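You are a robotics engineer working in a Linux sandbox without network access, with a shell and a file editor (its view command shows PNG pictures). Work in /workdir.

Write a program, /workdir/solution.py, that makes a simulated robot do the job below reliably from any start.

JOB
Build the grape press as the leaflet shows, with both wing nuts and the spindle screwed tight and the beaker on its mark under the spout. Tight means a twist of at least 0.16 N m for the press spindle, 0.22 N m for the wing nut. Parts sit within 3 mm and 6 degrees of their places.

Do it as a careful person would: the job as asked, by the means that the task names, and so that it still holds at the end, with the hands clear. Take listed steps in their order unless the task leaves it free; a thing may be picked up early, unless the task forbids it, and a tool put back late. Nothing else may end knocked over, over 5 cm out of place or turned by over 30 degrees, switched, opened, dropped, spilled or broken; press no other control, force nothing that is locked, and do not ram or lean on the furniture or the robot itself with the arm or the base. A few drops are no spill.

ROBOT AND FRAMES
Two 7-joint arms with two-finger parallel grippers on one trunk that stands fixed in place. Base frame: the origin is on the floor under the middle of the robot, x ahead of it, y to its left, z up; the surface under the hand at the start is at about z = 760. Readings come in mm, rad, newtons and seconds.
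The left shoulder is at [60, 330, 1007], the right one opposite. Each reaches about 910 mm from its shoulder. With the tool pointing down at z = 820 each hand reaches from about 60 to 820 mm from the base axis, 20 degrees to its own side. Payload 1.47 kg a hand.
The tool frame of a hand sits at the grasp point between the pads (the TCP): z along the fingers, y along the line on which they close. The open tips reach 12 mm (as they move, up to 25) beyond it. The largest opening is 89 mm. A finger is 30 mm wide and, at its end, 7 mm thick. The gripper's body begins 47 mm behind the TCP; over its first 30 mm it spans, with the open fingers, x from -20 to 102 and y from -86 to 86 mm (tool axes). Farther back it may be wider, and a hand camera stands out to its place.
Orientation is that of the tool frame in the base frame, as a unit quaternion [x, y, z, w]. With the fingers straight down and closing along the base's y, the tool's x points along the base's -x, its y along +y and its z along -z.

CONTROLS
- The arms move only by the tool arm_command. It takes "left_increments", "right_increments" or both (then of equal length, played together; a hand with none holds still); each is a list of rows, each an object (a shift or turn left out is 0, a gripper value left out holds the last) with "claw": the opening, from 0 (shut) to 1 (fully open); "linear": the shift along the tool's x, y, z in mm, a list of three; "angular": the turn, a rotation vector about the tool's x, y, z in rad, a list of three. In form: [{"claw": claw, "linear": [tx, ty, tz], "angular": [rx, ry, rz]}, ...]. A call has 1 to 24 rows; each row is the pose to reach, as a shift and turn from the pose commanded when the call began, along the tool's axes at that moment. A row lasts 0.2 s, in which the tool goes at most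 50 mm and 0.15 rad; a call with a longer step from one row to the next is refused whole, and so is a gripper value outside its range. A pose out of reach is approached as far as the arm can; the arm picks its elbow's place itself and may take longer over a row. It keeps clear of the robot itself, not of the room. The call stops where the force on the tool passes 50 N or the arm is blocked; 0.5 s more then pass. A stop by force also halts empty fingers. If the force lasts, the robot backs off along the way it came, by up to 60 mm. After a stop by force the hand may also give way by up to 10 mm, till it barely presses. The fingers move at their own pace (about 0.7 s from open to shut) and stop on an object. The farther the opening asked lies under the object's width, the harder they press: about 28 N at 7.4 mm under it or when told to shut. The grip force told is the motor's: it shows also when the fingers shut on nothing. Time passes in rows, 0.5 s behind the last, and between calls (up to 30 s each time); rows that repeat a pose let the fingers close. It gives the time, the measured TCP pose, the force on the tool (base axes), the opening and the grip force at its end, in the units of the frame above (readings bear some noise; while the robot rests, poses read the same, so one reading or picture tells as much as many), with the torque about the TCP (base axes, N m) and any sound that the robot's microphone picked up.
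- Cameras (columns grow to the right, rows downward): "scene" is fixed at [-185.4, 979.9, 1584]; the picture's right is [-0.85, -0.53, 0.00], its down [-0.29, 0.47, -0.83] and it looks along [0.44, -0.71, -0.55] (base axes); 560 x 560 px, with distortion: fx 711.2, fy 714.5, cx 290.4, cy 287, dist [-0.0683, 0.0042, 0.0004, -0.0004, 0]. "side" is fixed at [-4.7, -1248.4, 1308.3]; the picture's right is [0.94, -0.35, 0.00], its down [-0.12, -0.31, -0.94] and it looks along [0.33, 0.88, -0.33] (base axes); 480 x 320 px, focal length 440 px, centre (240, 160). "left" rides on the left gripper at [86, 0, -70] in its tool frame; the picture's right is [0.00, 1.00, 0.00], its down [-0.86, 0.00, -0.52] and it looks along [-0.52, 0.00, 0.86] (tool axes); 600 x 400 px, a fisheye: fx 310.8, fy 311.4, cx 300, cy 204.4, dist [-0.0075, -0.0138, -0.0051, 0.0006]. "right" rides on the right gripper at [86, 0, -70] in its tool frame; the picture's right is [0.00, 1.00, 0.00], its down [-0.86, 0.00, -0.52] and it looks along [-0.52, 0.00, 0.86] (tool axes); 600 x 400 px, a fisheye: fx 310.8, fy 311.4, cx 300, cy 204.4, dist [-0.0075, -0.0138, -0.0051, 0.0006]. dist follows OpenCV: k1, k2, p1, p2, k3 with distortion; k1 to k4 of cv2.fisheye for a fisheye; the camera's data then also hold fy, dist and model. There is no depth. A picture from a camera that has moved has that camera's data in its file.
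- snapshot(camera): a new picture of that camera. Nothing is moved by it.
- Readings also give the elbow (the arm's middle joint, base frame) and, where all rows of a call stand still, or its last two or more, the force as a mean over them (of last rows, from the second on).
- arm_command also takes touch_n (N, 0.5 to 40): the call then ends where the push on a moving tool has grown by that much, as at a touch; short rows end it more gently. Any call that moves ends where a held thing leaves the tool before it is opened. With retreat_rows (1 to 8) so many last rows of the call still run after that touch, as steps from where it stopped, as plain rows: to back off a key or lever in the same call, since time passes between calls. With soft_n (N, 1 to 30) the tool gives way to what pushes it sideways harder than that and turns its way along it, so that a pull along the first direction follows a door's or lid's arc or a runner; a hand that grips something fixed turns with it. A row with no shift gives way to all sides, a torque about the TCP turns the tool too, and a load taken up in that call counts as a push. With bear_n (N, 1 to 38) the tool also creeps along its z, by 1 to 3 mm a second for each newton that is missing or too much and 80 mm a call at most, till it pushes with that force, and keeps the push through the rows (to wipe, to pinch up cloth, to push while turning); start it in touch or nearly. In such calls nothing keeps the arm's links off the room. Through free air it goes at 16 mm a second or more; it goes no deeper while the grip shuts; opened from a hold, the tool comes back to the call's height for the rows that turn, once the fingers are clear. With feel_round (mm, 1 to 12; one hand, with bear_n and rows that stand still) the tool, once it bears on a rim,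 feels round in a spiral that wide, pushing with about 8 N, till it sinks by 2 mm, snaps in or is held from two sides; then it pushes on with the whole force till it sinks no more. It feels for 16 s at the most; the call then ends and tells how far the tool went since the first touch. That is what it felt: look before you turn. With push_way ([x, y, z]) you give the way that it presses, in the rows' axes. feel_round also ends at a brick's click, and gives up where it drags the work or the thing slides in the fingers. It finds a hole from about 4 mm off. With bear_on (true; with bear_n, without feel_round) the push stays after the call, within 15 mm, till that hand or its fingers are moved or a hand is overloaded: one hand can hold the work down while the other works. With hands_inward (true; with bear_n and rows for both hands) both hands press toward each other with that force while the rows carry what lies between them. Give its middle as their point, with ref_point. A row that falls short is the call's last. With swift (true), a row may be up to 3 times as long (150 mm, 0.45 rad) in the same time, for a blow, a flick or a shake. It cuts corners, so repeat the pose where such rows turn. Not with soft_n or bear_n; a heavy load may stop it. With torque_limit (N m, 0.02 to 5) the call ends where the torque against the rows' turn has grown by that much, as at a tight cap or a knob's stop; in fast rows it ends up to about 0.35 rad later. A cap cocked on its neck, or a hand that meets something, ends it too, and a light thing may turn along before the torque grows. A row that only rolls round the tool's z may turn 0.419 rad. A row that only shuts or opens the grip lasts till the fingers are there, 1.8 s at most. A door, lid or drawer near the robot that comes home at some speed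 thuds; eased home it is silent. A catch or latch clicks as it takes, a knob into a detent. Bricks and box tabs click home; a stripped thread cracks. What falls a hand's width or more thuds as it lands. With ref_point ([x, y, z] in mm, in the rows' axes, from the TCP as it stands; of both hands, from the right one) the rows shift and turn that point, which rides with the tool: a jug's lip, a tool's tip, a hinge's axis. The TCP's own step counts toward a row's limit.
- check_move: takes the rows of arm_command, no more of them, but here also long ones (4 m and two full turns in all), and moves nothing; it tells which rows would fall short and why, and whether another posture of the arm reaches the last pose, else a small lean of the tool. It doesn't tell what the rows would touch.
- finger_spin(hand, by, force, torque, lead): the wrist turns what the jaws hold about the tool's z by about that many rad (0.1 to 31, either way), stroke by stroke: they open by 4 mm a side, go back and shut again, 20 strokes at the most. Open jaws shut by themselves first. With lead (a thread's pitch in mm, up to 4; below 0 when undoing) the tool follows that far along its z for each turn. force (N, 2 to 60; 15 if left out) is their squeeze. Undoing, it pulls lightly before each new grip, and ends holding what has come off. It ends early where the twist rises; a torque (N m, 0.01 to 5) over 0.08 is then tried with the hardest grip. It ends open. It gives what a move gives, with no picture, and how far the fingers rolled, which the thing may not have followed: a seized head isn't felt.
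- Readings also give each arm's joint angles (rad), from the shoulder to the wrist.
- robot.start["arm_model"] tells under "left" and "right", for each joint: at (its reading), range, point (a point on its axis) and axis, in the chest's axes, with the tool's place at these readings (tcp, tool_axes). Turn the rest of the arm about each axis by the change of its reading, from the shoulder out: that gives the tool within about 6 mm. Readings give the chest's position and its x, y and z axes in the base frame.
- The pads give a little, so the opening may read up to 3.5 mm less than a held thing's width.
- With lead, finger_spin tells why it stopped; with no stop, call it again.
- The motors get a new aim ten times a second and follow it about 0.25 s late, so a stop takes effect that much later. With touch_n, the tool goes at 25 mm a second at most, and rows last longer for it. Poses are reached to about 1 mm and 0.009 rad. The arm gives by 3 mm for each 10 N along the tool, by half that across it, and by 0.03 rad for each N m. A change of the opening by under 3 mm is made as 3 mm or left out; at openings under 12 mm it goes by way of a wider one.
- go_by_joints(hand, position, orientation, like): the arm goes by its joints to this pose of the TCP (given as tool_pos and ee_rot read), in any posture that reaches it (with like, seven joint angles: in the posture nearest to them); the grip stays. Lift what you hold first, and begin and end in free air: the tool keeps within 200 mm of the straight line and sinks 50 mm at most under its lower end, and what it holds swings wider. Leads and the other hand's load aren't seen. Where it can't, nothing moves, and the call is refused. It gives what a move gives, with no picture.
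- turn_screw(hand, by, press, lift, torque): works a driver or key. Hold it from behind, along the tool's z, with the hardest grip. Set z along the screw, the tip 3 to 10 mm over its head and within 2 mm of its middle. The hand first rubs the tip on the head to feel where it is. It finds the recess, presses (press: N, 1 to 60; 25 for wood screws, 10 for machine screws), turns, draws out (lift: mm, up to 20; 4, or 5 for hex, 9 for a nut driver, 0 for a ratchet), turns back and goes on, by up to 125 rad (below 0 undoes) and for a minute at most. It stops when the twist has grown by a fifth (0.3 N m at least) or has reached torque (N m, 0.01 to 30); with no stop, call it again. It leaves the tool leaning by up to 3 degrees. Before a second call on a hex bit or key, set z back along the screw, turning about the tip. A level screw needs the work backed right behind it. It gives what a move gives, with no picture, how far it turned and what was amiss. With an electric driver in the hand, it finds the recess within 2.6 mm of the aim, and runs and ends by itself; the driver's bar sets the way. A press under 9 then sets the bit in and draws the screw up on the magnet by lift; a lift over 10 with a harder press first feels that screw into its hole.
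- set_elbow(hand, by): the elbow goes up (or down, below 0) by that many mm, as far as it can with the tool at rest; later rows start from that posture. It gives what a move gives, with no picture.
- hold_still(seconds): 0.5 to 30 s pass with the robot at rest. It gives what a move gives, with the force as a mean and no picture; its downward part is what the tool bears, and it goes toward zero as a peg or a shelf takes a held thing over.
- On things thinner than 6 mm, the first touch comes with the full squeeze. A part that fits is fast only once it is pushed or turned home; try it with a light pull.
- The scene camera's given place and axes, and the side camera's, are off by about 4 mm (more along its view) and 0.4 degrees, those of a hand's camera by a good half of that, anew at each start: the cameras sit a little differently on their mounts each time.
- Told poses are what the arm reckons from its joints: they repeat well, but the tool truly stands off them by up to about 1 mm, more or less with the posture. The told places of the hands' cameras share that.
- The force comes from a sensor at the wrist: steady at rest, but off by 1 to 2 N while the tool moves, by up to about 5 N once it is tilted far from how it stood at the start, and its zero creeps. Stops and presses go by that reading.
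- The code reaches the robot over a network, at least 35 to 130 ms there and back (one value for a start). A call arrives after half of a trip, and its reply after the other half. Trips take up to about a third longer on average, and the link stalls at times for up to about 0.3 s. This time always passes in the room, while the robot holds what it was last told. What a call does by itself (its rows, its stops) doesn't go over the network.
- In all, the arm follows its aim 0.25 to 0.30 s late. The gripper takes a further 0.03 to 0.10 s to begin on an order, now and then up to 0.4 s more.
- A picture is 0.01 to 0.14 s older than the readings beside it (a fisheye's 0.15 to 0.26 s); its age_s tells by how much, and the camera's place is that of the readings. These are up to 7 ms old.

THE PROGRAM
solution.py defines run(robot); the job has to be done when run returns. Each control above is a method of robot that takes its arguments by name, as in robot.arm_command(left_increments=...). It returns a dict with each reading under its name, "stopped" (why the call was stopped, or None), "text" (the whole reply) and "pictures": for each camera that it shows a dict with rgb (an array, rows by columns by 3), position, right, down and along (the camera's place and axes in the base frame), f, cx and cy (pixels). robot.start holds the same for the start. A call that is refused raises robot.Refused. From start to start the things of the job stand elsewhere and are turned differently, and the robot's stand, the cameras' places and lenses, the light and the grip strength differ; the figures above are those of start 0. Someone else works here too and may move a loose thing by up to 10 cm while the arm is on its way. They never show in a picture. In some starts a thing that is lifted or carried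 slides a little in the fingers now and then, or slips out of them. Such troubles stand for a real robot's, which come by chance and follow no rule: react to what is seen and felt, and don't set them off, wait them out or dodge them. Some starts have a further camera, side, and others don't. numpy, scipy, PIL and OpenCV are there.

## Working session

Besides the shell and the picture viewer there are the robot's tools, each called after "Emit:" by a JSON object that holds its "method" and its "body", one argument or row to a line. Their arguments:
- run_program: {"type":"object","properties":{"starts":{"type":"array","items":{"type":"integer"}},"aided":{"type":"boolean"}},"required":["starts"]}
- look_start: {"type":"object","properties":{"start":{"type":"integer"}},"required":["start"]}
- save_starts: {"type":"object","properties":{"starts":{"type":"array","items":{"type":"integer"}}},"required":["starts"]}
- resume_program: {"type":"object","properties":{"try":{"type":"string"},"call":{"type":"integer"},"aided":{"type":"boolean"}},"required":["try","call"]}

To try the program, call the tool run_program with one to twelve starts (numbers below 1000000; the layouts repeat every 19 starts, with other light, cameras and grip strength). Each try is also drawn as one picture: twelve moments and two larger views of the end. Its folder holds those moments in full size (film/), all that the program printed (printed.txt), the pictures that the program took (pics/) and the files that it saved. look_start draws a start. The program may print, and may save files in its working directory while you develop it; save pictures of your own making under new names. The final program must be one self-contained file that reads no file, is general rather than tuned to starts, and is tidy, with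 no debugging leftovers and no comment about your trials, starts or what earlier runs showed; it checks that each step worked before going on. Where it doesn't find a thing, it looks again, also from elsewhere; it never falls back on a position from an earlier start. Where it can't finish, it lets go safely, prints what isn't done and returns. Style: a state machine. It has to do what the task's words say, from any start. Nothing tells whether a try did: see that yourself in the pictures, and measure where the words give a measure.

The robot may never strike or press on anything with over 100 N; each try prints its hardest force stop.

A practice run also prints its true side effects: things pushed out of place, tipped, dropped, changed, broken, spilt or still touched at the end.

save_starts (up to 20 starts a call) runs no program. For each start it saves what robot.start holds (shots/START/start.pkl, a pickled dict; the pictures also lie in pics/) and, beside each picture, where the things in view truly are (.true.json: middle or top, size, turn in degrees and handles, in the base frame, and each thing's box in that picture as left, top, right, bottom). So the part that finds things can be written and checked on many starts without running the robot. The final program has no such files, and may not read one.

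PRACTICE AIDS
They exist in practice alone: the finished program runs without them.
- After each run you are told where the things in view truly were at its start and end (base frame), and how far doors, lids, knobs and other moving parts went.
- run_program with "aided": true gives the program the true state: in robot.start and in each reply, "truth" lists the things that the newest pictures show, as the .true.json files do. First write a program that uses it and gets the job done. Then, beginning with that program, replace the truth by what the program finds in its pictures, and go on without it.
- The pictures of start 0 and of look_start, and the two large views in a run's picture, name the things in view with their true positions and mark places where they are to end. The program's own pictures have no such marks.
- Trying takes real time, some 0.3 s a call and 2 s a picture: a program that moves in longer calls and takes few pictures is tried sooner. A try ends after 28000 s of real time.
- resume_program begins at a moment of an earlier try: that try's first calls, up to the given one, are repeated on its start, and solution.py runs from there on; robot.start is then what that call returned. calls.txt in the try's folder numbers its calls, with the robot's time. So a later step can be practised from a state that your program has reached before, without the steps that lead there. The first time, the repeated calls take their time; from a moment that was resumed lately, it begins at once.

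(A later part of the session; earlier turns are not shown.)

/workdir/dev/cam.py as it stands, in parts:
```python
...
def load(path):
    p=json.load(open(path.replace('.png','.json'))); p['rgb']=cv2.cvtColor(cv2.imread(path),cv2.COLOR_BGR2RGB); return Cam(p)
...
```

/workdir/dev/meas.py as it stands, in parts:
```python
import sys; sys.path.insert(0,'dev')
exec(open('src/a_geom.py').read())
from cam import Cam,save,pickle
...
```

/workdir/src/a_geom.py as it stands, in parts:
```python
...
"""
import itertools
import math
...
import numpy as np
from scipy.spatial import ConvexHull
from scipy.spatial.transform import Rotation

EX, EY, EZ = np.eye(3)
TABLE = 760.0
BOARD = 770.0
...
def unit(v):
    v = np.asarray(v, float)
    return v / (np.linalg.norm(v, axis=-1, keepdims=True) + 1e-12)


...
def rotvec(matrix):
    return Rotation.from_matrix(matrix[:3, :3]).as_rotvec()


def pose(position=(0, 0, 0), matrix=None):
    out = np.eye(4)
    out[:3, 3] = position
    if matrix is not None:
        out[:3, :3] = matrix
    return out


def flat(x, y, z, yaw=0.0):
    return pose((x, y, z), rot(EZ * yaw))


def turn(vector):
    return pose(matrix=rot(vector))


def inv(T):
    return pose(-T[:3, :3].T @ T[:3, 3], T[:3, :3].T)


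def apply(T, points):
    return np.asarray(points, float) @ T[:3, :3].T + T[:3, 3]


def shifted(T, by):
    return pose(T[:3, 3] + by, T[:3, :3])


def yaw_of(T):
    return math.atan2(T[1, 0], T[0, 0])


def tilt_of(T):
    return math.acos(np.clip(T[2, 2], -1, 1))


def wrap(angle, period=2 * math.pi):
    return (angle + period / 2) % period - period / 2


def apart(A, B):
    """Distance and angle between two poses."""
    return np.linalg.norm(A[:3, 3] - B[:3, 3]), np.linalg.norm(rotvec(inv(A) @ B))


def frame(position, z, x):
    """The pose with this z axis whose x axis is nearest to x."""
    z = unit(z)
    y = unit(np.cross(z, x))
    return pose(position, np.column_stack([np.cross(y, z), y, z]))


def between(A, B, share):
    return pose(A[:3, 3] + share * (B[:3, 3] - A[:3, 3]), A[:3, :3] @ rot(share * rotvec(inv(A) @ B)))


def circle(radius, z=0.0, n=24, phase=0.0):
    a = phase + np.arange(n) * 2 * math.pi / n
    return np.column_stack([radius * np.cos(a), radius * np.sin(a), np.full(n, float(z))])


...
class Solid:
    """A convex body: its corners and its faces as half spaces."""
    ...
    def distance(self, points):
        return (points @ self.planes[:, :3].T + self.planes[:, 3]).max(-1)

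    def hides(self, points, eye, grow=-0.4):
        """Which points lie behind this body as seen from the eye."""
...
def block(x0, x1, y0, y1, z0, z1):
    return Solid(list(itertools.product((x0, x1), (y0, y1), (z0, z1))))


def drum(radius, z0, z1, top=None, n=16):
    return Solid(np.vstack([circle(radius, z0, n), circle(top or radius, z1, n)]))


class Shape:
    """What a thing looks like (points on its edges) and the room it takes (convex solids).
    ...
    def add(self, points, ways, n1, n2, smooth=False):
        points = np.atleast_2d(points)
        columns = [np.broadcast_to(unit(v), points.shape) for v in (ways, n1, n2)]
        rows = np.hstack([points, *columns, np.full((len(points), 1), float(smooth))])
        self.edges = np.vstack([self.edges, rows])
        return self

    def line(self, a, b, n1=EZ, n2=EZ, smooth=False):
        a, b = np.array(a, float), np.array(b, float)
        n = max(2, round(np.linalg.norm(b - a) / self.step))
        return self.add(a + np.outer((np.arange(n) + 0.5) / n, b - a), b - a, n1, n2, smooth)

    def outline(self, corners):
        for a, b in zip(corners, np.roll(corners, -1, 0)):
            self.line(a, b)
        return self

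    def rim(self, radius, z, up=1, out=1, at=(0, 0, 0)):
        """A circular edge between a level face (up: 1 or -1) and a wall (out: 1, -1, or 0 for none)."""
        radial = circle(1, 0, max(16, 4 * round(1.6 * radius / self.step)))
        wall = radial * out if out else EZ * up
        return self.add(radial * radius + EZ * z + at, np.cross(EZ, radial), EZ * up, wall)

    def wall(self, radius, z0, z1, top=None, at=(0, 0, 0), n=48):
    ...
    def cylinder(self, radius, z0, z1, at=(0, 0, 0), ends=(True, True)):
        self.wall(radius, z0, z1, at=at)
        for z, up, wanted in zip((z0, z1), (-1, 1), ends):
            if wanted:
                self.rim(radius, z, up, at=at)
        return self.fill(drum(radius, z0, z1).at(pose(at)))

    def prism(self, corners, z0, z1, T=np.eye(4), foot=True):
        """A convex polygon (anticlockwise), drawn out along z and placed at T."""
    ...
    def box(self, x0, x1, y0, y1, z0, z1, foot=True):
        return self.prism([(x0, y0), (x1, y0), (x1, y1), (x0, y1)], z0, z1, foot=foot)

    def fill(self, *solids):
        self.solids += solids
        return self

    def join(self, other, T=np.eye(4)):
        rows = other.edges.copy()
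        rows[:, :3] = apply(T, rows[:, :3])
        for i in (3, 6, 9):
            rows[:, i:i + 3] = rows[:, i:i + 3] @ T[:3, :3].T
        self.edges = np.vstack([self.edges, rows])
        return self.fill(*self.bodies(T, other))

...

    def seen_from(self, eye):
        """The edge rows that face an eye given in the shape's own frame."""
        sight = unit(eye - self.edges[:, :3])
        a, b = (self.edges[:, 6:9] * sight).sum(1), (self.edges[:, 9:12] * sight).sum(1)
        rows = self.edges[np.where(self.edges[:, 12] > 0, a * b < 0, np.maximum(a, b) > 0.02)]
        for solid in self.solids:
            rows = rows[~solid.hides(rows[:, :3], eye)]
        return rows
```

View /workdir/pics/a.png

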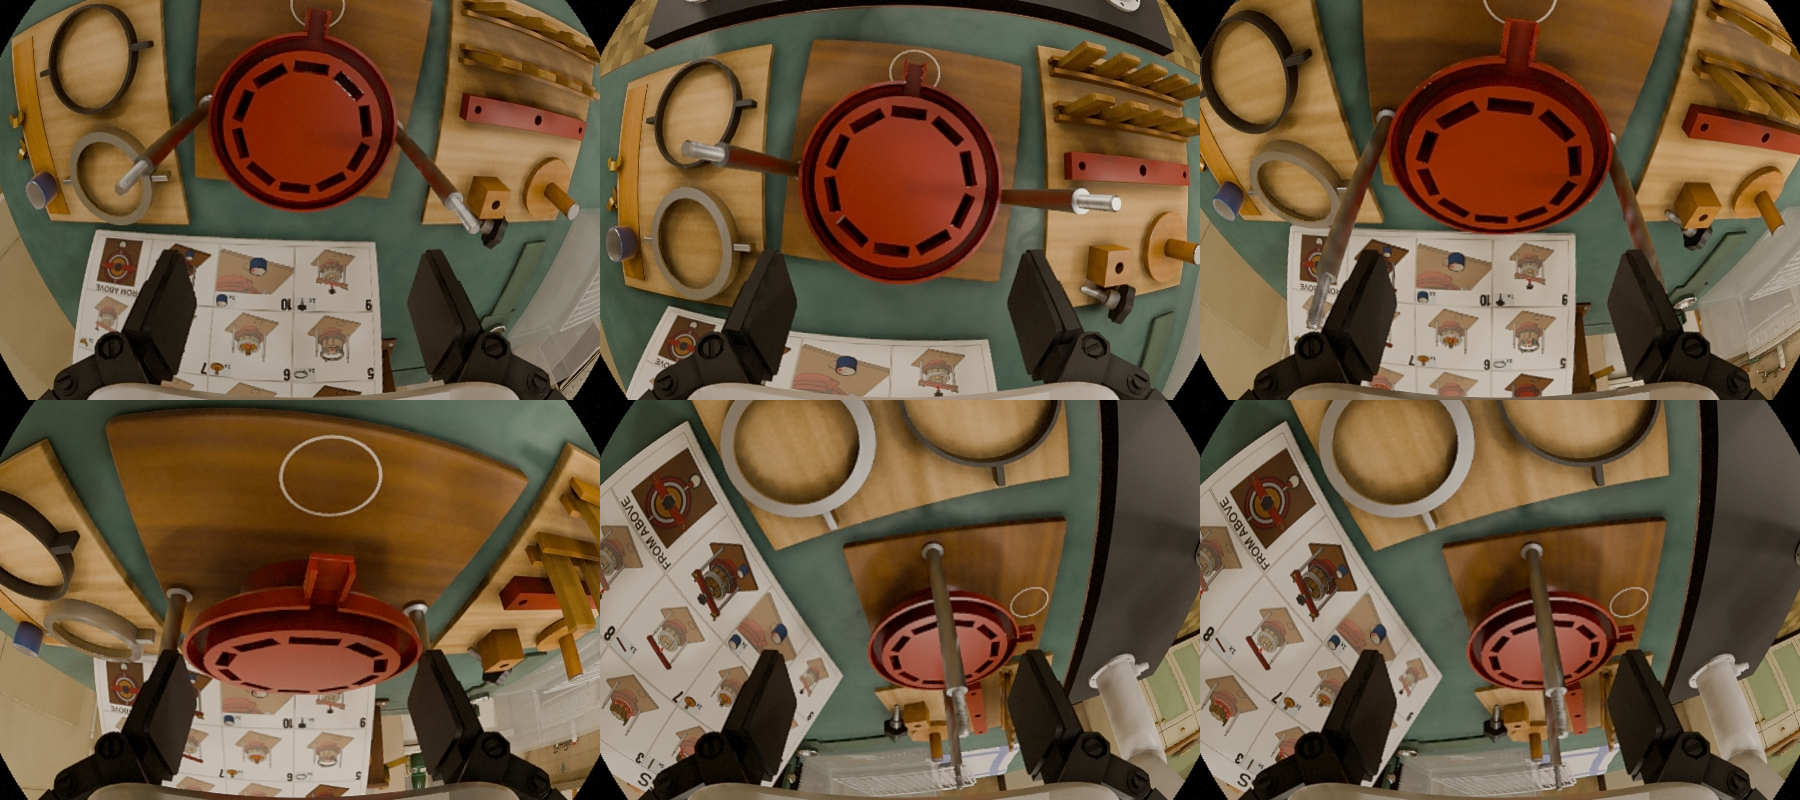

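```bash
cd /workdir; python3 - <<'E'
s=open('src/a_geom.py').read()
s=s.replace("from scipy.spatial import ConvexHull\n","from scipy import sparse\nfrom scipy.spatial import ConvexHull\n")
s=s.replace('''def yaw_of(T):''','''def nudged(T, twist, about):
    """T, shifted by twist[:3] and turned by twist[3:] about a point."""
    return pose(about + twist[:3]) @ turn(twist[3:]) @ pose(-about) @ T


def yaw_of(T):''')
s=s.replace('''def circle(radius''','''def grid(*axes):
    return np.stack(np.meshgrid(*axes, indexing='ij'), -1).reshape(-1, len(axes)).astype(float)


def span(half, step):
    return np.arange(-int(half / step), int(half / step) + 1) * step


def circle(radius''')
s=s.replace('''    def seen_from(self, eye):
        """The edge rows that face an eye given in the shape's own frame."""
        sight = unit(eye - self.edges[:, :3])
        a, b = (self.edges[:, 6:9] * sight).sum(1), (self.edges[:, 9:12] * sight).sum(1)
        rows = self.edges[np.where(self.edges[:, 12] > 0, a * b < 0, np.maximum(a, b) > 0.02)]
''','''    def facing(self, eyes):
        """For each eye (in the shape's own frame), which edge rows are turned towards it."""
        a, b = [eyes @ n.T - (n * self.edges[:, :3]).sum(1) for n in (self.edges[:, 6:9], self.edges[:, 9:12])]
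        return np.where(self.edges[:, 12] > 0, a * b < 0, np.maximum(a, b) > 4)

    def seen_from(self, eye):
        rows = self.edges[self.facing(eye)]
''')
open('src/a_geom.py','w').write(s)
E
cat > src/b_see.py <<'E'


# ---------------------------------------------------------------- seeing

MOUNT = frame((86, 0, -70), (-0.517, 0, 0.856), EY)


def finger_tip(gap):
    """How far the fingers reach beyond the TCP at an opening."""
    return float(np.interp(gap, (0, 20, 40, 60, 75, 89), (24.3, 24.3, 23, 20, 16.3, 11.5)))


def finger_bodies(gap):
    """The fingers and the palm, as far as they block the hand camera's view."""
    tip, bodies = finger_tip(gap), [block(-30, 30, -55, 55, -150, -47)]
    for s in (-1, 1):
        side = [(0, 1), (7.5, 1), (14, -28), (14, -46), (0, -46)]
        bodies.append(Solid([(x, s * (gap / 2 + y), tip + z) for x in (-16, 16) for y, z in side]))
        bodies.append(block(-30, 19, s * (gap / 2 - 2), s * 90, -80, tip - 42))
    return bodies


class Camera:
    """A hand's camera. Its mount is put right by looking at the press from several sides."""

    def __init__(self):
        self.mount = MOUNT.copy()


class View:
    """One fisheye picture, with the pose of the tool that carried the camera."""

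    def __init__(self, picture, camera, tool, gap):
        self.camera, self.tool = camera, tool
        self.rgb = np.asarray(picture['rgb'])
        self.size = np.array(self.rgb.shape[1::-1])
        self.focal = np.array([picture['f'], picture.get('fy', picture['f'])])
        self.centre = np.array([picture['cx'], picture['cy']])
        self.dist = np.asarray(picture['dist'], float)
        gain = 150 / np.percentile(self.rgb[60:-100, 100:-100].max(2), 80)
        self.tone = cv2.GaussianBlur(np.sqrt(self.rgb.astype(np.float32) * np.float32(gain) + 8), (0, 0), 0.6)
        self.fingers = [s.at(tool) for s in finger_bodies(gap)]
        self.maps = {}

    @property
    def pose(self):
        return self.tool @ self.camera.mount

    def project(self, points, at=None):
        at = self.pose if at is None else at
        c = (points - at[:3, 3]) @ at[:3, :3]
        r = np.hypot(c[..., 0], c[..., 1]) + 1e-9
        t = np.arctan2(r, c[..., 2])
        scale = t * np.polyval([*self.dist[3::-1], 1], np.minimum(t * t, 2)) / r
        return c[..., :2] * scale[..., None] * self.focal + self.centre

    def rays(self, uv, at=None):
        at = self.pose if at is None else at
        xy = (uv - self.centre) / self.focal
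        t = bent = np.linalg.norm(xy, axis=-1, keepdims=True) + 1e-9
        for _ in range(6):
            t = bent / np.polyval([*self.dist[3::-1], 1], t * t)
        return np.concatenate([xy * np.sin(t) / bent, np.cos(t)], -1) @ at[:3, :3].T

    def within(self, uv):
        return ((uv > 4) & (uv < self.size - 5)).all(-1) & (np.linalg.norm(uv - self.centre, axis=-1) < 305)

    def shows(self, points, blockers=()):
        """Which points (n x 3) are in the picture and hidden neither by the fingers nor by the blockers."""
        eye, clear = self.pose[:3, 3], self.within(self.project(points))
        for solid in (*self.fingers, *blockers):
            if clear.any():
                clear[clear] = ~solid.hides(points[clear], eye)
        return clear

    def read(self, image, uv):
        index = np.clip(np.rint(uv).astype(int), 0, self.size - 1)
        return image[index[..., 1], index[..., 0]]

    def cached(self, key, make):
        if key not in self.maps:
            self.maps[key] = make()
        return self.maps[key]

    def thin_edges(self):
        """The picture's edges, one pixel wide, as complex numbers: twice the angle of their normal."""
        gx, gy = [cv2.Sobel(self.tone, cv2.CV_32F, *d, scale=1 / 8) for d in ((1, 0), (0, 1))]
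        twice = cv2.GaussianBlur(np.dstack([(gx * gx - gy * gy).sum(2), 2 * (gx * gy).sum(2)]), (0, 0), 0.7)
        twice = twice[..., 0] + 1j * twice[..., 1]
        strength, angle = np.sqrt(np.abs(twice)).astype(np.float32), np.angle(twice) / 2
        v, u = np.indices(strength.shape, np.float32)
        ridge = np.ones(strength.shape, bool)
        for s in (-1, 1):
            ridge &= strength >= cv2.remap(strength, (u + s * np.cos(angle)).astype(np.float32),
                                           (v + s * np.sin(angle)).astype(np.float32), cv2.INTER_LINEAR)
        floor = 0.04 + 1.2 * np.median(strength)
        return np.clip((strength - floor) / 0.3, 0, 1) * ridge * np.exp(2j * angle)

    def field(self, blur):
        """The edges, spread out so that a shape still scores when it is a few pixels off."""
        def make():
            edges = self.cached('edges', self.thin_edges)
            spread = cv2.GaussianBlur(np.dstack([edges.real, edges.imag]).astype(np.float32), (0, 0), blur)
            spread *= 2.5 * blur
            return spread / np.maximum(1, np.linalg.norm(spread, axis=2, keepdims=True))
        return self.cached(('field', blur), make)

    def corners(self):
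        """How much edges of differing directions crowd round each pixel, from 0 to 1."""
        def make():
            edges = self.cached('edges', self.thin_edges)
            parts = cv2.GaussianBlur(np.dstack([edges.real, edges.imag, np.abs(edges)]).astype(np.float32), (0, 0), 6)
            return np.clip((parts[..., 2] - np.hypot(parts[..., 0], parts[..., 1])) / 0.12, 0, 1)
        return self.cached('corners', make)

    def tint(self, name):
        """Where the picture has a colour, from 0 to 1."""
        def make():
            hue, pure, light = cv2.split(cv2.cvtColor((self.tone ** 2 - 8) / 150, cv2.COLOR_RGB2HSV))
            green = (hue > 75) & (hue < 185) & (pure > 0.14)
            mask = {'red': ((hue < 19) | (hue > 335)) & (pure > 0.35),
                    'warm': (hue > 19) & (hue < 58) & (pure > 0.2),
                    'black': (light < 0.52) & (pure < 0.62) & ~green,
                    'grey': (light > 0.35) & (pure < 0.42) & ~green,
                    'blue': (hue > 185) & (hue < 300) & (pure > 0.12)}[name]
            return cv2.GaussianBlur(mask.astype(np.float32), (0, 0), 1.0)
        return self.cached(name, make)

    def nearest_edges(self, uv, along, reach):
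        """Looks across each expected edge; gives the offset of the edge found and how clear it is."""
        across = along[:, ::-1] * (-1, 1)
        steps = np.arange(-reach - 1.5, reach + 1.6, 0.5)
        lines = uv[:, None] + across[:, None] * steps[:, None]
        strips = [cv2.remap(self.tone, (lines + k * along[:, None]).astype(np.float32), None, cv2.INTER_LINEAR)
                  for k in (-1, 0, 1)]
        profile = sum(strips) / 3
        slope = np.linalg.norm(profile[:, 3:] - profile[:, :-3], axis=2)
        lengthwise = np.linalg.norm(strips[2] - strips[0], axis=2) * 0.75
        steps = (steps[3:] + steps[:-3]) / 2
        peak = (slope[:, 1:-1] >= slope[:, 2:]) & (slope[:, 1:-1] > slope[:, :-2])
        peak &= lengthwise[:, 2:-3] + lengthwise[:, 3:-2] < 1.4 * slope[:, 1:-1]
        merit = peak * np.minimum(slope[:, 1:-1], 2.5) * np.exp(-(steps[1:-1] / reach) ** 2)
        i, row = merit.argmax(1) + 1, np.arange(len(uv))
        before, top, after = slope[row, i - 1], slope[row, i], slope[row, i + 1]
        offset = steps[i] + np.clip(0.25 * (before - after) / np.minimum(before - 2 * top + after, -1e-6), -0.25, 0.25)
        return offset, np.clip((top - 0.2) / 0.7, 0, 1) * (merit.max(1) > 0)


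class Fit:
    """Draws a shape onto its edges in some pictures.

    give: how far (mm, rad) the pose is expected to be off, along and about the given axes.
    """

    def __init__(self, shape, T, views, give=(10, 10, 10, 0.4, 0.4, 0.4), axes=np.eye(3), blockers=(), camera=None):
        self.shape, self.T, self.views, self.blockers, self.camera = shape, T, views, blockers, camera
        self.axes = np.kron(np.eye(2), axes)
        self.stiffness = 1 / np.array([*give, 3, 3, 3, 0.01, 0.01, 0.01, *(0.3, 0.3, 0.3, 1e-3, 1e-3, 1e-3) * len(views)])
        self.moved = np.zeros(len(self.stiffness))
        self.middle = shape.edges[:, :3].mean(0)
        self.match = self.evidence = 0.0
        self.seen = [None] * len(views)

    def eye(self, k):
        view = self.views[k]
        return nudged(view.pose, self.moved[12 + 6 * k:18 + 6 * k], view.pose[:3, 3])

    def measure(self, k, reach, anew):
        """The visible edge points of one view: place, plane normal per pixel, offset, clearness, length."""
        view, eye = self.views[k], self.eye(k)
        if anew:
            rows = self.shape.seen_from(apply(inv(self.T), eye[:3, 3]))
            self.seen[k] = rows[view.shows(apply(self.T, rows[:, :3]), self.blockers)]
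        points, ways = apply(self.T, self.seen[k][:, :3]), self.seen[k][:, 3:6] @ self.T[:3, :3].T
        if not len(points):
            return points, points, *np.zeros((3, 0))
        uv = view.project(points, eye)
        along = view.project(points + ways, eye) - uv
        offset, clear = view.nearest_edges(uv, unit(along), reach)
        normal = np.cross(unit(points - eye[:3, 3]), ways)
        length = np.linalg.norm(normal, axis=1)
        normal = unit(normal)
        gain = ((view.project(points + normal, eye) - uv) * unit(along)[:, ::-1] * (-1, 1)).sum(1)
        return points, normal * gain[:, None], offset, clear, length

    def step(self, reach, anew):
        middle, blocks, offsets, weights = apply(self.T, self.middle), [], [], []
        for k, view in enumerate(self.views):
            points, normal, offset, clear, length = self.measure(k, reach, anew)
            rows = np.zeros((len(points), len(self.moved)))
            rows[:, :6] = np.hstack([normal, np.cross(points - middle, normal)]) @ self.axes
            own = -np.hstack([normal, np.cross(points - view.pose[:3, 3], normal)])
            rows[:, 12 + 6 * k:18 + 6 * k] = own
            if view.camera is self.camera:
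                rows[:, 6:12] = own @ np.kron(np.eye(2), view.tool[:3, :3])
            blocks.append(rows), offsets.append(offset), weights.append(clear * length)
        rows, offset, weight = np.vstack(blocks), np.concatenate(offsets), np.concatenate(weights)
        change, scale = np.zeros(len(self.moved)), 0.15 + reach / 5
        for widen in (2, 1, 1):
            trust = weight / (1 + ((rows @ change - offset) / (scale * widen)) ** 2) / (0.6 + reach / 4) ** 2
            change = np.linalg.solve(rows.T @ (rows * trust[:, None]) + np.diag(self.stiffness ** 2),
                                     rows.T @ (offset * trust) - self.stiffness ** 2 * self.moved)
        self.moved += change
        self.T = nudged(self.T, self.axes @ change[:6], middle)
        if self.camera:
            self.camera.mount = nudged(self.camera.mount, change[6:12], self.camera.mount[:3, 3])

    def run(self, *reaches):
        """Gives itself, with match (the share of the edges that were found) and evidence (their length)."""
        for i, reach in enumerate(reaches):
            self.step(reach, i % 2 == 0)
        found = total = 0.0
        for k in range(len(self.views)):
            _, _, offset, clear, length = self.measure(k, 1.5, True)
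            found += (length * np.minimum(1, 2 * clear) * np.exp(-(offset / 1.1) ** 4)).sum()
            total += length.sum()
        self.match = found / (total + 4)
        self.evidence = (found - 0.4 * total) * self.shape.step
        return self


def sweep(shape, views, centre, rotations, shifts, blur):
    """Scores a shape, its middle near a centre, for every rotation (rows) and shift (columns)."""
    middle = shape.edges[:, :3].mean(0)
    scores = np.zeros((len(rotations), len(shifts)), np.float32)
    for view in views:
        eyes = (view.pose[:3, 3] - centre) @ rotations + middle
        which, row = np.nonzero(shape.facing(eyes))
        points = centre + np.einsum('nij,nj->ni', rotations[which], shape.edges[row, :3] - middle)
        uv, origin = view.project(points), view.project(centre)
        slope = view.project(centre + np.eye(3)) - origin
        along = np.einsum('nij,nj->ni', rotations[which], shape.edges[row, 3:6]) @ (slope / np.linalg.norm(slope, 2))
        keep = view.within(uv)
        which, uv, along = which[keep], np.rint(uv[keep]).astype(int), along[keep, 0] + 1j * along[keep, 1]
        twice = -along ** 2 / (np.abs(along) + 1e-9)
        used, column = np.unique(uv @ (1, view.size[0]), return_inverse=True)
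        moves = np.rint(view.project(centre + shifts) - origin).astype(int) @ (1, view.size[0])
        field = view.field(blur).reshape(-1, 2)
        index = np.clip(used[:, None] + moves, 0, len(field) - 1)
        for part, values in enumerate((twice.real, twice.imag)):
            weights = sparse.csr_matrix((values.astype(np.float32), (which, column)), (len(rotations), len(used)))
            scores += weights @ field[:, part][index]
        scores -= 0.2 * np.bincount(which, np.abs(along), len(rotations))[:, None]
    return scores * shape.step
E
cat > src/c_kit.py <<'E'


# ---------------------------------------------------------------- the kit

PLATE = 834.0
SHOULDER = 932.0
ROD_TOP = 964.0
SLOT_RADIUS = 56.1


def slot_frame(k):
    return turn(EZ * k * math.pi / 5) @ pose((SLOT_RADIUS, 0, 0))


def press_shape(step, whole=True):
    """The press base, about the middle of its pan, with x pointing away from the spout."""
    s = Shape(step)
    for k in range(10):
        s.join(Shape(step).outline(np.array([(-4.7, -14.4, PLATE), (4.7, -14.4, PLATE),
                                             (4.7, 14.4, PLATE), (-4.7, 14.4, PLATE)])), slot_frame(k))
    s.rim(70, PLATE).rim(86, 828.5).fill(drum(70, 815, PLATE, n=24), drum(86, 810, 828, n=32), drum(55, BOARD, 810))
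    s.box(-150, 90, -118, 118, TABLE, BOARD, foot=False).fill(block(-107, -80, -10, 10, 814, 823))
    for y in (-1, 1):
        s.line((-107, 10 * y, 823), (-88, 10 * y, 823))
        if whole:
            s.cylinder(7, BOARD, SHOULDER, (0, 100 * y, 0), (False, True))
            s.cylinder(4, SHOULDER, ROD_TOP, (0, 100 * y, 0), (False, True))
    if whole:
        s.rim(25, BOARD, 1, 0, (-118, 0, 0)).rim(26.5, BOARD, 1, 0, (-118, 0, 0))
    return s


def stave_shape(step):
    return Shape(step).box(-4.5, 4.5, -14, 14, 0, 76)


def band(shape, inner, outer, z0, z1):
    """Fills a ring's wall with short straight pieces."""
    for k in range(16):
        ends = [(r * math.cos(a), r * math.sin(a), z) for r in (inner / math.cos(0.2), outer)
                for a in (-math.pi / 16, math.pi / 16) for z in (z0, z1)]
        shape.fill(Solid(ends).at(turn(EZ * k * math.pi / 8)))
    return shape


def hoop_shape(step):
    s = Shape(step).rim(67, 16).rim(63.5, 16, 1, -1).rim(67, 0, -1).rim(63.5, 0, -1, -1)
    return band(s.box(66, 88, -3.8, 3.8, 0, 16).box(-88, -66, -3.8, 3.8, 0, 16), 63, 67, 0, 16)


def ring_shape(step):
    s = Shape(step).rim(67, 19).rim(54, 19, 1, -1).rim(67, 0, -1).rim(63.5, 0, -1, -1)
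    s.box(66, 88, -3.5, 3.5, 0, 14).box(-88, -66, -3.5, 3.5, 0, 14)
    return band(band(s, 63, 67, 0, 16), 53.5, 67, 16, 19)


def plunger_shape(step):
    return Shape(step).cylinder(49, 0, 12).cylinder(12, 12, 76, ends=(False, True))


def yoke_shape(step):
    s = Shape(step).box(-15, 15, -114, 114, 0, 18)
    for y, radius in ((-100, 4.5), (0, 6.4), (100, 4.5)):
        s.rim(radius, 18, 1, 0, (0, y, 0)).rim(radius, 0, -1, 0, (0, y, 0))
    return s


def nut_shape(step):
    s = Shape(step).wall(9, 0, 13, 7.8, n=24).rim(9, 0, -1).rim(7.8, 13).rim(4, 13, 1, 0).rim(4, 0, -1, 0)
    for side in (0, math.pi):
        s.prism([(8, 1.5), (18.3, 7.5), (20, 19.5), (12, 21.5), (7, 10.5)], -1.5, 1.5,
                turn(EZ * side) @ turn(EX * math.pi / 2))
    return s.fill(drum(9, 0, 13, 7.8))


def spindle_shape(step):
    """The spindle, about the underside of its six-lobed knob."""
    s = Shape(step).cylinder(5.3, -53, -30, ends=(True, False)).cylinder(6, -30, -18, ends=(False, False))
    s.cylinder(11, -18, 0, ends=(True, False))
    n = 6 * round(26 / step)
    edge = circle(1, 0, n) * (24 + 1.7 * np.cos(12 * math.pi * np.arange(n) / n))[:, None]
    way = np.roll(edge, -1, 0) - np.roll(edge, 1, 0)
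    normal = unit(np.cross(way, EZ))
    s.add(edge, way, -EZ, normal).add(edge + 12 * EZ, way, EZ, normal)
    return s.fill(drum(24.5, 0, 12, n=12))


def beaker_shape(step):
    return Shape(step).wall(24, 0, 36).rim(24, 0, -1).rim(24, 36).rim(22, 36, 1, -1).fill(drum(24, 0, 36))
E
cat > dev/t.py <<'E'
import glob,pickle,sys,time
sys.path.insert(0,'/workdir/dev')
import os
for _f in sorted(glob.glob('/workdir/src/*.py')): exec(compile(open(_f).read(),_f,'exec'))
np.set_printoptions(suppress=True,precision=2,linewidth=200)
def save(path,rgb): cv2.imwrite(path,cv2.cvtColor(np.ascontiguousarray(rgb),cv2.COLOR_RGB2BGR))
def survey(s,told=False):
    f=glob.glob(f'/workdir/runs/00[67]_start{s}/e.pkl')[0]
    L=pickle.load(open(f,'rb')); cams={'l':Camera(),'r':Camera()}; V={}
    for tag,p,tp,tR,gap in L[2:-1]:
        tool=pose(tp,tR)
        if told: tool=frame(p['position'],p['along'],p['right'])@inv(MOUNT)
        V[tag]=View(p,cams['l' if tag[0] in 'ls' else 'r'],tool,gap)
    return V,cams,L[-1][1]
def overlay(view,items,size=400,pad=12,gamma=0.75,dots=True,text=None,box=None):
    pts=[]
    for shape,T in items:
        rows=shape.seen_from(apply(inv(T),view.pose[:3,3])); pts.append(view.project(apply(T,rows[:,:3])))
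    uv=np.vstack(pts) if pts else np.zeros((0,2))
    if box is None:
        lo=np.clip(uv.min(0)-pad,0,[560,360]); hi=np.clip(uv.max(0)+pad,40,[600,400])
    else: lo,hi=np.array(box[:2],float),np.array(box[2:],float)
    s=size/max(hi-lo); mid=(lo+hi)/2
    A=np.array([[s,0,size/2-s*mid[0]],[0,s,size/2-s*mid[1]]])
    im=cv2.warpAffine((255*(view.rgb/255.)**gamma).astype(np.uint8),A,(size,size),flags=cv2.INTER_CUBIC)
    if dots:
        for u in uv@A[:,:2].T+A[:,2]: cv2.circle(im,tuple(int(x) for x in np.round(u*8)),7,(0,255,255),-1,cv2.LINE_AA,3)
    if text: cv2.putText(im,text,(4,16),0,0.5,(255,255,255),1,cv2.LINE_AA)
    return im
def sheet(ims,cols,path='/workdir/pics/a.png'):
    ims=list(ims)
    while len(ims)%cols: ims.append(ims[0]*0)
    save(path,np.vstack([np.hstack(ims[i:i+cols]) for i in range(0,len(ims),cols)]))
def show(T): return np.r_[T[:3,3],np.degrees([yaw_of(T),tilt_of(T)])]
E
cat > /tmp/m.py <<'E'
exec(open('dev/t.py').read())
P=press_shape(4); C=press_shape(10,False)
for s in range(0,19,2):
  for told in (0,1):
    V,cams,tr=survey(s,told); b=[t for t in tr if t['name']=='grape press base'][0]
    a=math.radians(b['yaw']+90); T0=flat(b['centre'][0]+30*math.cos(a),b['centre'][1]+30*math.sin(a),0,a)
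    t0=time.time(); vs=[V[k] for k in('p0','p1','p2')]
    f=Fit(P,T0,vs,(5,5,3,1e-3,1e-3,.1),camera=cams['r']).run(5,4,3,2,2,1.5)
    print(s,told,show(f.T)-show(T0),round(f.match,2),'mount',cams['r'].mount[:3,3]-MOUNT[:3,3],np.degrees(rotvec(cams['r'].mount@inv(MOUNT))),'view',np.abs(f.moved[12:].reshape(-1,6)*[1,1,1,57,57,57]).mean(0),round(time.time()-t0,2))
E
python3 /tmp/m.py
```

```text
0 0 [ 0.48  0.18 -1.32 -0.39  0.03] 0.89 mount [-1.81 -0.62 -1.82] [0.04 0.04 0.05] view [0.03 0.02 0.03 0.01 0.01 0.02] 0.09
0 1 [-0.07  0.62 -0.99 -0.29  0.05] 0.88 mount [-1.31 -0.54 -1.34] [0.05 0.04 0.04] view [0.03 0.04 0.04 0.01 0.02 0.01] 0.08
2 0 [ 1.62 -0.11  0.58  0.09  0.08] 0.88 mount [-0.55  0.87  0.47] [-0.13 -0.22 -0.08] view [0.13 0.07 0.07 0.01 0.02 0.  ] 0.08
2 1 [ 1.95 -2.13  0.85  0.16  0.05] 0.89 mount [-0.21  0.74  0.85] [-0.14 -0.14 -0.09] view [0.06 0.04 0.07 0.   0.02 0.01] 0.07
4 0 [-0.6   0.8   0.26 -0.01  0.01] 0.86 mount [-0.37 -0.85  0.11] [ 0.04 -0.03  0.06] view [0.11 0.05 0.16 0.01 0.01 0.02] 0.07
4 1 [ 1.12  0.48  0.45 -0.12  0.04] 0.86 mount [-0.01 -0.73  0.45] [ 0.05 -0.05  0.06] view [0.04 0.05 0.26 0.   0.03 0.01] 0.08
6 0 [ 0.8  -0.4   0.4   0.13  0.04] 0.81 mount [-1.8  -1.43 -0.11] [-0.23  0.06  0.01] view [0.11 0.07 0.14 0.03 0.04 0.01] 0.07
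6 1 [ 1.13 -0.67  0.74  0.09  0.04] 0.81 mount [-1.32 -1.57  0.42] [-0.24  0.07  0.03] view [0.07 0.05 0.1  0.02 0.02 0.  ] 0.08
8 0 [-0.2   0.74 -0.45 -0.04  0.07] 0.8 mount [-1.56 -0.57 -0.88] [-0.19  0.07 -0.02] view [0.05 0.08 0.14 0.02 0.02 0.02] 0.07
8 1 [-1.35 -0.66 -0.17  0.03  0.05] 0.8 mount [-1.21 -0.74 -0.48] [-0.13  0.06  0.01] view [0.03 0.02 0.18 0.02 0.02 0.02] 0.08
10 0 [ 0.98  0.55 -1.31 -0.19  0.03] 0.88 mount [ 0.26  1.2  -1.27] [-0.09 -0.21 -0.1 ] view [0.02 0.02 0.09 0.01 0.01 0.02] 0.08
10 1 [ 0.41  1.1  -1.16 -0.24  0.06] 0.88 mount [ 0.5   1.01 -1.02] [-0.06 -0.2  -0.09] view [0.1  0.17 0.05 0.02 0.02 0.02] 0.07
12 0 [-0.09 -0.09  2.06  0.04  0.  ] 0.79 mount [-3.1   0.5   1.43] [-0.04 -0.   -0.05] view [0.13 0.07 0.05 0.01 0.02 0.01] 0.07
12 1 [-0.78  1.21  2.27  0.04  0.03] 0.79 mount [-2.68  0.52  1.71] [-0.03  0.   -0.04] view [0.05 0.03 0.09 0.01 0.01 0.01] 0.08
14 0 [-1.12 -0.23 -1.06  0.26  0.02] 0.85 mount [ 0.87  0.3  -0.95] [-0.16  0.07 -0.05] view [0.15 0.09 0.2  0.03 0.04 0.02] 0.07
14 1 [-1.15 -0.1  -0.93  0.23  0.05] 0.84 mount [ 1.29  0.4  -0.65] [-0.08  0.05 -0.02] view [0.09 0.09 0.19 0.01 0.03 0.02] 0.08
16 0 [ 0.57 -1.08 -1.33  0.32  0.02] 0.83 mount [ 0.96  0.09 -1.17] [-0.26  0.   -0.06] view [0.04 0.04 0.16 0.01 0.01 0.  ] 0.07
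16 1 [-0.36  1.   -1.02  0.28  0.02] 0.84 mount [ 1.39 -0.12 -0.75] [-0.29  0.04 -0.07] view [0.05 0.08 0.2  0.02 0.02 0.01] 0.07
18 0 [ 3.45  0.94 -0.49 -0.34  0.13] 0.88 mount [ 0.14 -0.51 -0.53] [ 0.04 -0.02  0.01] view [0.09 0.12 0.05 0.03 0.04 0.02] 0.07
18 1 [ 2.35  2.37 -0.31 -0.42  0.1 ] 0.89 mount [ 0.46 -0.59 -0.22] [0.01 0.04 0.03] view [0.13 0.15 0.11 0.03 0.02 0.02] 0.07
```

```bash
cd /workdir; cat > src/d_reach.py <<'E'


# ---------------------------------------------------------------- reach and room

class Chain:
    """The joints of one arm."""

    def __init__(self, model, chest):
        self.at = np.array(model['at'], float)
        self.low, self.high = np.array(model['range'], float).T
        self.points, self.axes = apply(chest, model['point']), unit(np.array(model['axis']) @ chest[:3, :3].T)
        self.tool = chest @ frame(model['tcp'], model['tool_axes'][2], model['tool_axes'][0])
        self.shoulder = self.points[0]
        self.twists = np.zeros((7, 4, 4))
        self.twists[:, :3, :3] = np.cross(np.eye(3), self.axes[:, None])
        self.twists[:, :3, 3] = np.cross(self.points, self.axes)
        self.squares = self.twists @ self.twists

    def links(self, q):
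        change = (q - self.at)[:, None, None]
        out = np.eye(4) + np.sin(change) * self.twists + (1 - np.cos(change)) * self.squares
        for i in range(1, 7):
            out[i] = out[i - 1] @ out[i]
        return out

    def joints(self, links):
        return np.einsum('nij,nj->ni', links[:, :3, :3], self.points) + links[:, :3, 3]

    def pose(self, q):
        return self.links(q)[6] @ self.tool

    def solve(self, T, q, stiff=1.0, rounds=40):
        """The joint angles nearest to q for a tool pose; stiff holds the upper arm's roll back."""
        ease = np.array([1, 1, 1 / stiff, 1, 1, 1, 1])
        for _ in range(rounds):
            links = self.links(q)
            now = links[6] @ self.tool
            error = np.concatenate([(T[:3, 3] - now[:3, 3]) / 300, rotvec(T @ inv(now))])
            if np.abs(error).max() < 1e-3:
                return q
            axes = np.einsum('nij,nj->ni', links[:, :3, :3], self.axes)
            J = np.hstack([np.cross(axes, now[:3, 3] - self.joints(links)) / 300, axes]).T
            change = ease * (J.T @ np.linalg.solve((J * ease) @ J.T + 1e-3 * np.eye(6), error))
            q = q + change * min(1, 0.5 / np.abs(change).max())
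        return None

    def strain(self, q):
        """0 for an easy posture, over 1 for one too near a joint's end, a stretched arm or a straight wrist."""
        room = np.minimum(q - self.low, self.high - q).min()
        _, upper, _, elbow, wrist, *_ = self.joints(self.links(q))
        stretch = np.linalg.norm(wrist - upper) / (np.linalg.norm(elbow - upper) + np.linalg.norm(wrist - elbow))
        return max(0, (0.5 - room) / 0.36, (stretch - 0.93) / 0.058, (0.6 - abs(q[5])) / 0.4)

    def postures(self, T):
        """The elbow-up postures that reach a tool pose, the easiest first."""
        wrist = T[:3, 3] - 247 * T[:3, 2] - self.shoulder
        if np.linalg.norm(wrist) > 730:
            return []
        found = []
        for roll, bend in ((0, 1.3), (1.2, 0.9), (-1.2, 0.9), (0, -0.7)):
            q = np.array([math.atan2(wrist[1], wrist[0]) * self.axes[0, 2], 0, 0, 1.4, roll, bend, 0])
            q = self.solve(T, q, stiff=40)
            if q is not None:
                q[[0, 2, 4, 6]] = wrap(q[[0, 2, 4, 6]])
                if self.strain(q) < 1 and abs(q[2]) < 0.8 and abs(q[4]) < 2.4:
                    found.append(q)
                    if q[5] > 0.6 and abs(q[4]) < 1.2:
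                        break
        return sorted(found, key=lambda q: self.strain(q) + 0.3 * abs(q[4]))

    def follow(self, poses, q):
        """The postures along a row of tool poses, or None if the arm can't follow them at ease."""
        path = []
        for T in poses:
            after = self.solve(T, q, rounds=15)
            if after is None or self.strain(after) > 1:
                return None
            path.append(q := after)
        return path

    def balls(self, q):
        """Balls (centre, radius) round the arm from the shoulder to the wrist."""
        _, shoulder, _, elbow, wrist, _, flange = self.joints(links := self.links(q))
        side = links[5, :3, :3] @ self.axes[5]
        runs = ((shoulder, elbow, 75, 5), (elbow, wrist, 72, 6), (wrist - 25 * side, wrist + 25 * side, 58, 2),
                (wrist, flange - 90 * links[6, :3, :3] @ self.tool[:3, 2], 55, 3))
        return np.vstack([np.column_stack([np.linspace(a, b, n), np.full(n, r)]) for a, b, r, n in runs])


def skin(solid, step, radius=0.0):
    """Balls spread over the surface of a convex solid."""
    points = []
    for corners in solid.corners[ConvexHull(solid.corners).simplices]:
        n = math.ceil(2 * np.linalg.norm(corners - np.roll(corners, 1, 0), axis=1).max() / step)
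        shares = grid(range(n + 1), range(n + 1))
        shares = shares[shares.sum(1) <= n] / n
        points.append(corners[0] + shares @ (corners[1:] - corners[0]))
    points = np.vstack([solid.corners, *points])
    points = points[np.unique(np.floor(points / step), axis=0, return_index=True)[1]]
    return np.column_stack([points, np.full(len(points), radius)])


@functools.cache
def hand_balls(gap, fine):
    """The gripper and its camera in the tool's frame, in groups of balls; the fingers come first."""
    tip, fingers, knuckles = finger_tip(gap), [], []
    for s in (-1, 1):
        side = [(0, 0), (7, 0), (13.5, -26), (13.5, -44), (0, -44)]
        finger = Solid([(x, s * (gap / 2 + y), tip + z) for x in (-15, 15) for y, z in side])
        fingers.append(skin(finger, 3.5 if fine else 14))
        side = [(0, tip - 42), (17, tip - 42), (44, -47), (52, -90), (-10, -90)]
        knuckles.append(Solid([(x, s * (gap / 2 + y), z) for x in (-19, 19) for y, z in side]))
    body = [Solid([(x * w, y, z) for x in (-1, 1) for y in (-53, 53) for w, z in ((25, -48), (38, -110), (38, -160))]),
            block(-58, -32, -25, 25, -122, -82), block(74, 112, -14, 14, -102, -66),
            block(37, 88, -14, 14, -130, -90), drum(46, -260, -160, n=8)]
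    if not fine:
        return [np.vstack(fingers + [skin(s, 22, 6) for s in knuckles + body])]
    return fingers + [skin(s, 7, 3) for s in knuckles] + [skin(s, 9, 5) for s in body]


def placed(balls, T):
    return np.column_stack([apply(T, balls[:, :3]), balls[:, 3]])


class Room:
    """Solids to keep clear of."""

    def __init__(self, solids):
        self.solids = list(solids)
        self.low = np.array([s.corners.min(0) for s in self.solids])
        self.high = np.array([s.corners.max(0) for s in self.solids])

    def clearance(self, balls, enough):
        """The least distance of some balls from the solids, exact up to enough."""
        points, reach = balls[:, :3], balls[:, 3:] + enough
        near = ((self.low < (points + reach).max(0)) & (self.high > (points - reach).min(0))).all(1)
        for k in np.nonzero(near)[0]:
            close = ((points + reach > self.low[k]) & (points - reach < self.high[k])).all(1)
            if close.any():
                enough = min(enough, (self.solids[k].distance(points[close]) - balls[close, 3]).min())
        return enough

    def hand_clearance(self, T, gap, enough=8.0):
        for balls in hand_balls(round(gap), True):
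            if enough > 0:
                enough = self.clearance(placed(balls, T), enough)
        return enough
E
cat > src/e_arm.py <<'E'


# ---------------------------------------------------------------- moving

OPEN = 89.0


class Trouble(Exception):
    """A step did not work; the state machine decides what to do about it."""


class Dropped(Trouble):
    """The held part has left the fingers."""


def downward(position, heading, pitch=0.0):
    """A tool pose with the camera on the side of a heading; pitch tips the fingers away from that side."""
    return flat(*position, heading) @ turn(EX * math.pi) @ turn(-EY * pitch)


class Arm:
    def __init__(self, robot, name):
        self.robot, self.name = robot, name
        chest = pose(robot.start['chest position'], np.array(robot.start['chest axes']).T)
        self.chain = Chain(robot.start['arm_model'][name], chest)
        self.camera = Camera()
        self.take(robot.start, True)

    def take(self, reply, lost_aim=False):
        """Takes in the readings of a reply."""
        def get(key):
            return np.array(reply[f'{self.name}_{key}'], float)
        self.T = pose(get('tool_pos'), Rotation.from_quat(get('ee_rot')).as_matrix())
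        self.q, self.force, self.moment = get('joint angles'), get('force'), get('moment')
        self.gap, self.stopped, self.text = float(get('finger_gap')), reply['stopped'], reply['text']
        if lost_aim or self.stopped or apart(self.T, self.aim)[0] > 8:
            self.aim = self.T
        return reply

    def play(self, poses, gap=None, **options):
        """Goes through tool poses, one a row. Tells whether it came to the end without a stop."""
        for first in range(0, len(poses), 24):
            rows, back = [], inv(self.aim)
            for T in poses[first:first + 24]:
                rows.append({'linear': (back @ T)[:3, 3].tolist(), 'angular': rotvec(back @ T).tolist()})
                if gap is not None:
                    rows[-1]['claw'] = min(1.0, max(0.0, gap / OPEN))
            reply = self.robot.arm_command(**{f'{self.name}_increments': rows}, **options)
            self.aim = T
            self.take(reply, 'bear_n' in options or 'soft_n' in options)
            if self.stopped:
                return False
        return True

    def glide(self, *targets, gap=None, pace=30.0, rest=0, **options):
        """Goes along straight lines, pace mm a row."""
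        poses, start = [], self.aim
        for T in targets:
            far, angle = apart(start, T)
            n = math.ceil(max(far / pace, angle / min(0.12, pace / 150), 1e-6))
            poses += [between(start, T, (i + 1) / n) for i in range(n)]
            start = T
        return self.play(poses + [start] * rest, gap, **options)

    def shift(self, by, **options):
        return self.glide(shifted(self.aim, by), **options)

    def jaws(self, gap):
        return self.play([self.aim], gap)

    def swing(self, q, T=None):
        """Goes by the joints to a posture."""
        T = self.chain.pose(q) if T is None else T
        reply = self.robot.go_by_joints(hand=self.name, position=T[:3, 3].tolist(), like=q.tolist(),
                                        orientation=Rotation.from_matrix(T[:3, :3]).as_quat().tolist())
        self.aim = T
        self.take(reply)

    def rest(self, seconds=0.5):
        self.take(self.robot.hold_still(seconds=seconds))

    def look(self):
        self.rest()
        picture = self.robot.snapshot(camera=self.name)['pictures'][self.name]
        told = frame(picture['position'], picture['along'], picture['right']) @ inv(MOUNT)
        return View(picture, self.camera, pose(self.T[:3, 3], told[:3, :3]), self.gap)
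E
sed -i 's/^import itertools/import functools\nimport itertools/' src/a_geom.py
cat > dev/dbg.py <<'E'


# ---- DEBUG
import pickle, time
np.set_printoptions(suppress=True,precision=2,linewidth=200)
LOG=[]
_look=Arm.look
_vinit=View.__init__
def _vi(self,picture,camera,tool,gap):
    _vinit(self,picture,camera,tool,gap); self.n=len(LOG); LOG.append(dict(picture=picture,tool=tool,gap=gap,camera=camera))
View.__init__=_vi
def dump(**k):
    pickle.dump(dict(views=[dict(v,camera=None,mount=v['camera'].mount,cam=id(v['camera'])) for v in LOG],**k),open('log.pkl','wb'))
def show(T): return np.r_[T[:3,3],np.degrees([yaw_of(T),tilt_of(T)])]
def diff(A,B): return np.r_[A[:3,3]-B[:3,3],np.degrees(rotvec(A@inv(B)))]
def eye_pose(point,dist,heading,slant):
    T=downward((0,0,0),heading,slant-0.543); c=T@MOUNT
    return shifted(T,np.array(point)-c[:3,2]*dist-c[:3,3])
def go(a,T):
    qs=a.chain.postures(T)
    if not qs: print('no posture',show(T)); return False
    t=a.robot_time if hasattr(a,'robot_time') else 0
    a.swing(qs[0],T); return True
E
cat >> dev/t.py <<'E'
def loadlog(run):
    D=pickle.load(open(glob.glob(f'/workdir/runs/{run}*/log.pkl')[0],'rb')); cams={}; V=[]
    for v in D['views']:
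        c=cams.setdefault(v['cam'],Camera()); c.mount=v['mount']; V.append(View(v['picture'],c,v['tool'],v['gap']))
    return V,D
def diff(A,B): return np.r_[A[:3,3]-B[:3,3],np.degrees(rotvec(A@inv(B)))]
E
cat > /tmp/m.py <<'E'
exec(open('dev/t.py').read())
S=pickle.load(open('shots/0/start.pkl','rb'))
class R: start=S
for h in ('left','right'):
    a=Arm(R,h); print(diff(a.chain.pose(a.q),a.T))
    t=time.time()
    for hd in np.radians([0,90,180,270]):
        for p in (0,0.7,-0.7,1.2):
            print(h,round(math.degrees(hd)),p,[(q,round(a.chain.strain(q),2)) for q in a.chain.postures(downward((450,0,850),hd,p))][:1])
    print(time.time()-t)
print([len(b) for b in hand_balls(20,True)],[len(b) for b in hand_balls(20,False)])
print(downward((0,0,0),math.pi),downward((0,0,0),0,0.5))
E
python3 /tmp/m.py
```

```text
[ 0.21  0.74 -0.08 -0.06 -0.02  0.08]
left 0 0 [(array([ 0.7 ,  0.28,  0.  ,  2.04, -0.  ,  0.82,  0.7 ]), 0)]
left 0 0.7 [(array([0.54, 0.77, 0.  , 1.31, 0.34, 1.68, 0.47]), 0)]
left 0 -0.7 [(array([ 1.08,  0.47,  0.02,  2.05,  1.92, -0.67, -1.02]), 0)]
left 0 1.2 []
left 90 0 [(array([ 0.7 ,  0.28,  0.  ,  2.04, -0.  ,  0.82,  2.28]), 0)]
left 90 0.7 [(array([0.54, 0.19, 0.01, 2.29, 1.22, 0.62, 1.1 ]), 0)]
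left 90 -0.7 [(array([ 0.89,  0.71,  0.01,  1.42, -0.42,  1.6 ,  2.59]), np.float64(0.09))]
left 90 1.2 [(array([0.34, 0.33, 0.  , 2.33, 1.69, 1.09, 0.52]), 0)]
left 180 0 [(array([ 0.71,  0.28, -0.  ,  2.04,  0.  ,  0.82, -2.44]), 0)]
left 180 0.7 [(array([ 1.08,  0.47,  0.02,  2.05,  1.92, -0.67,  2.12]), 0)]
left 180 -0.7 [(array([ 0.54,  0.77, -0.01,  1.31,  0.34,  1.68, -2.68]), np.float64(0.34))]
left 180 1.2 [(array([ 1.02,  0.27, -0.  ,  2.42, -1.91,  1.  , -0.46]), 0)]
left 270 0 [(array([ 0.7 ,  0.28, -0.  ,  2.04,  0.  ,  0.82, -0.87]), 0)]
left 270 0.7 [(array([ 0.9 ,  0.71, -0.  ,  1.42, -0.41,  1.59, -0.56]), 0)]
left 270 -0.7 [(array([ 0.55,  0.19,  0.  ,  2.29,  1.22,  0.62, -2.04]), 0)]
left 270 1.2 [(array([ 1.  ,  1.22, -0.  ,  0.76, -0.66,  2.19, -0.65]), np.float64(0.93))]
0.054527997970581055
[ 0.33  0.09 -0.1  -0.04  0.    0.06]
right 0 0 [(array([ 0.7 ,  0.28,  0.  ,  2.04, -0.  ,  0.82,  0.7 ]), 0)]
right 0 0.7 [(array([0.54, 0.77, 0.  , 1.31, 0.34, 1.68, 0.47]), 0)]
right 0 -0.7 [(array([ 1.08,  0.47,  0.02,  2.05,  1.92, -0.67, -1.02]), 0)]
right 0 1.2 []
right 90 0 [(array([ 0.7 ,  0.28, -0.  ,  2.04,  0.  ,  0.82, -0.87]), 0)]
right 90 0.7 [(array([ 0.9 ,  0.71, -0.  ,  1.42, -0.41,  1.59, -0.56]), 0)]
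right 90 -0.7 [(array([ 0.55,  0.19,  0.  ,  2.29,  1.22,  0.62, -2.04]), 0)]
right 90 1.2 [(array([ 1.  ,  1.22, -0.  ,  0.76, -0.66,  2.19, -0.65]), np.float64(0.93))]
right 180 0 [(array([ 0.71,  0.28, -0.  ,  2.04,  0.  ,  0.82, -2.44]), 0)]
right 180 0.7 [(array([ 1.12,  0.47, -0.02,  2.04,  1.94, -0.65,  2.11]), 0)]
right 180 -0.7 [(array([ 0.54,  0.77, -0.01,  1.31,  0.34,  1.68, -2.68]), np.float64(0.34))]
right 180 1.2 [(array([ 1.02,  0.27, -0.  ,  2.42, -1.91,  1.  , -0.46]), 0)]
right 270 0 [(array([ 0.7 ,  0.28,  0.  ,  2.04, -0.  ,  0.82,  2.27]), 0)]
right 270 0.7 [(array([0.54, 0.19, 0.01, 2.29, 1.22, 0.62, 1.1 ]), 0)]
right 270 -0.7 [(array([ 0.89,  0.71,  0.01,  1.42, -0.42,  1.6 ,  2.59]), np.float64(0.09))]
right 270 1.2 [(array([0.33, 0.33, 0.  , 2.32, 1.69, 1.09, 0.52]), 0)]
0.05367088317871094
[378, 378, 314, 308, 632, 96, 82, 112, 632] [400]
[[-1.  0.  0.  0.]
 [ 0.  1.  0.  0.]
 [ 0.  0. -1.  0.]
 [ 0.  0.  0.  1.]] [[ 0.88  0.   -0.48  0.  ]
 [-0.   -1.   -0.    0.  ]
 [-0.48  0.   -0.88  0.  ]
 [ 0.    0.    0.    1.  ]]
```

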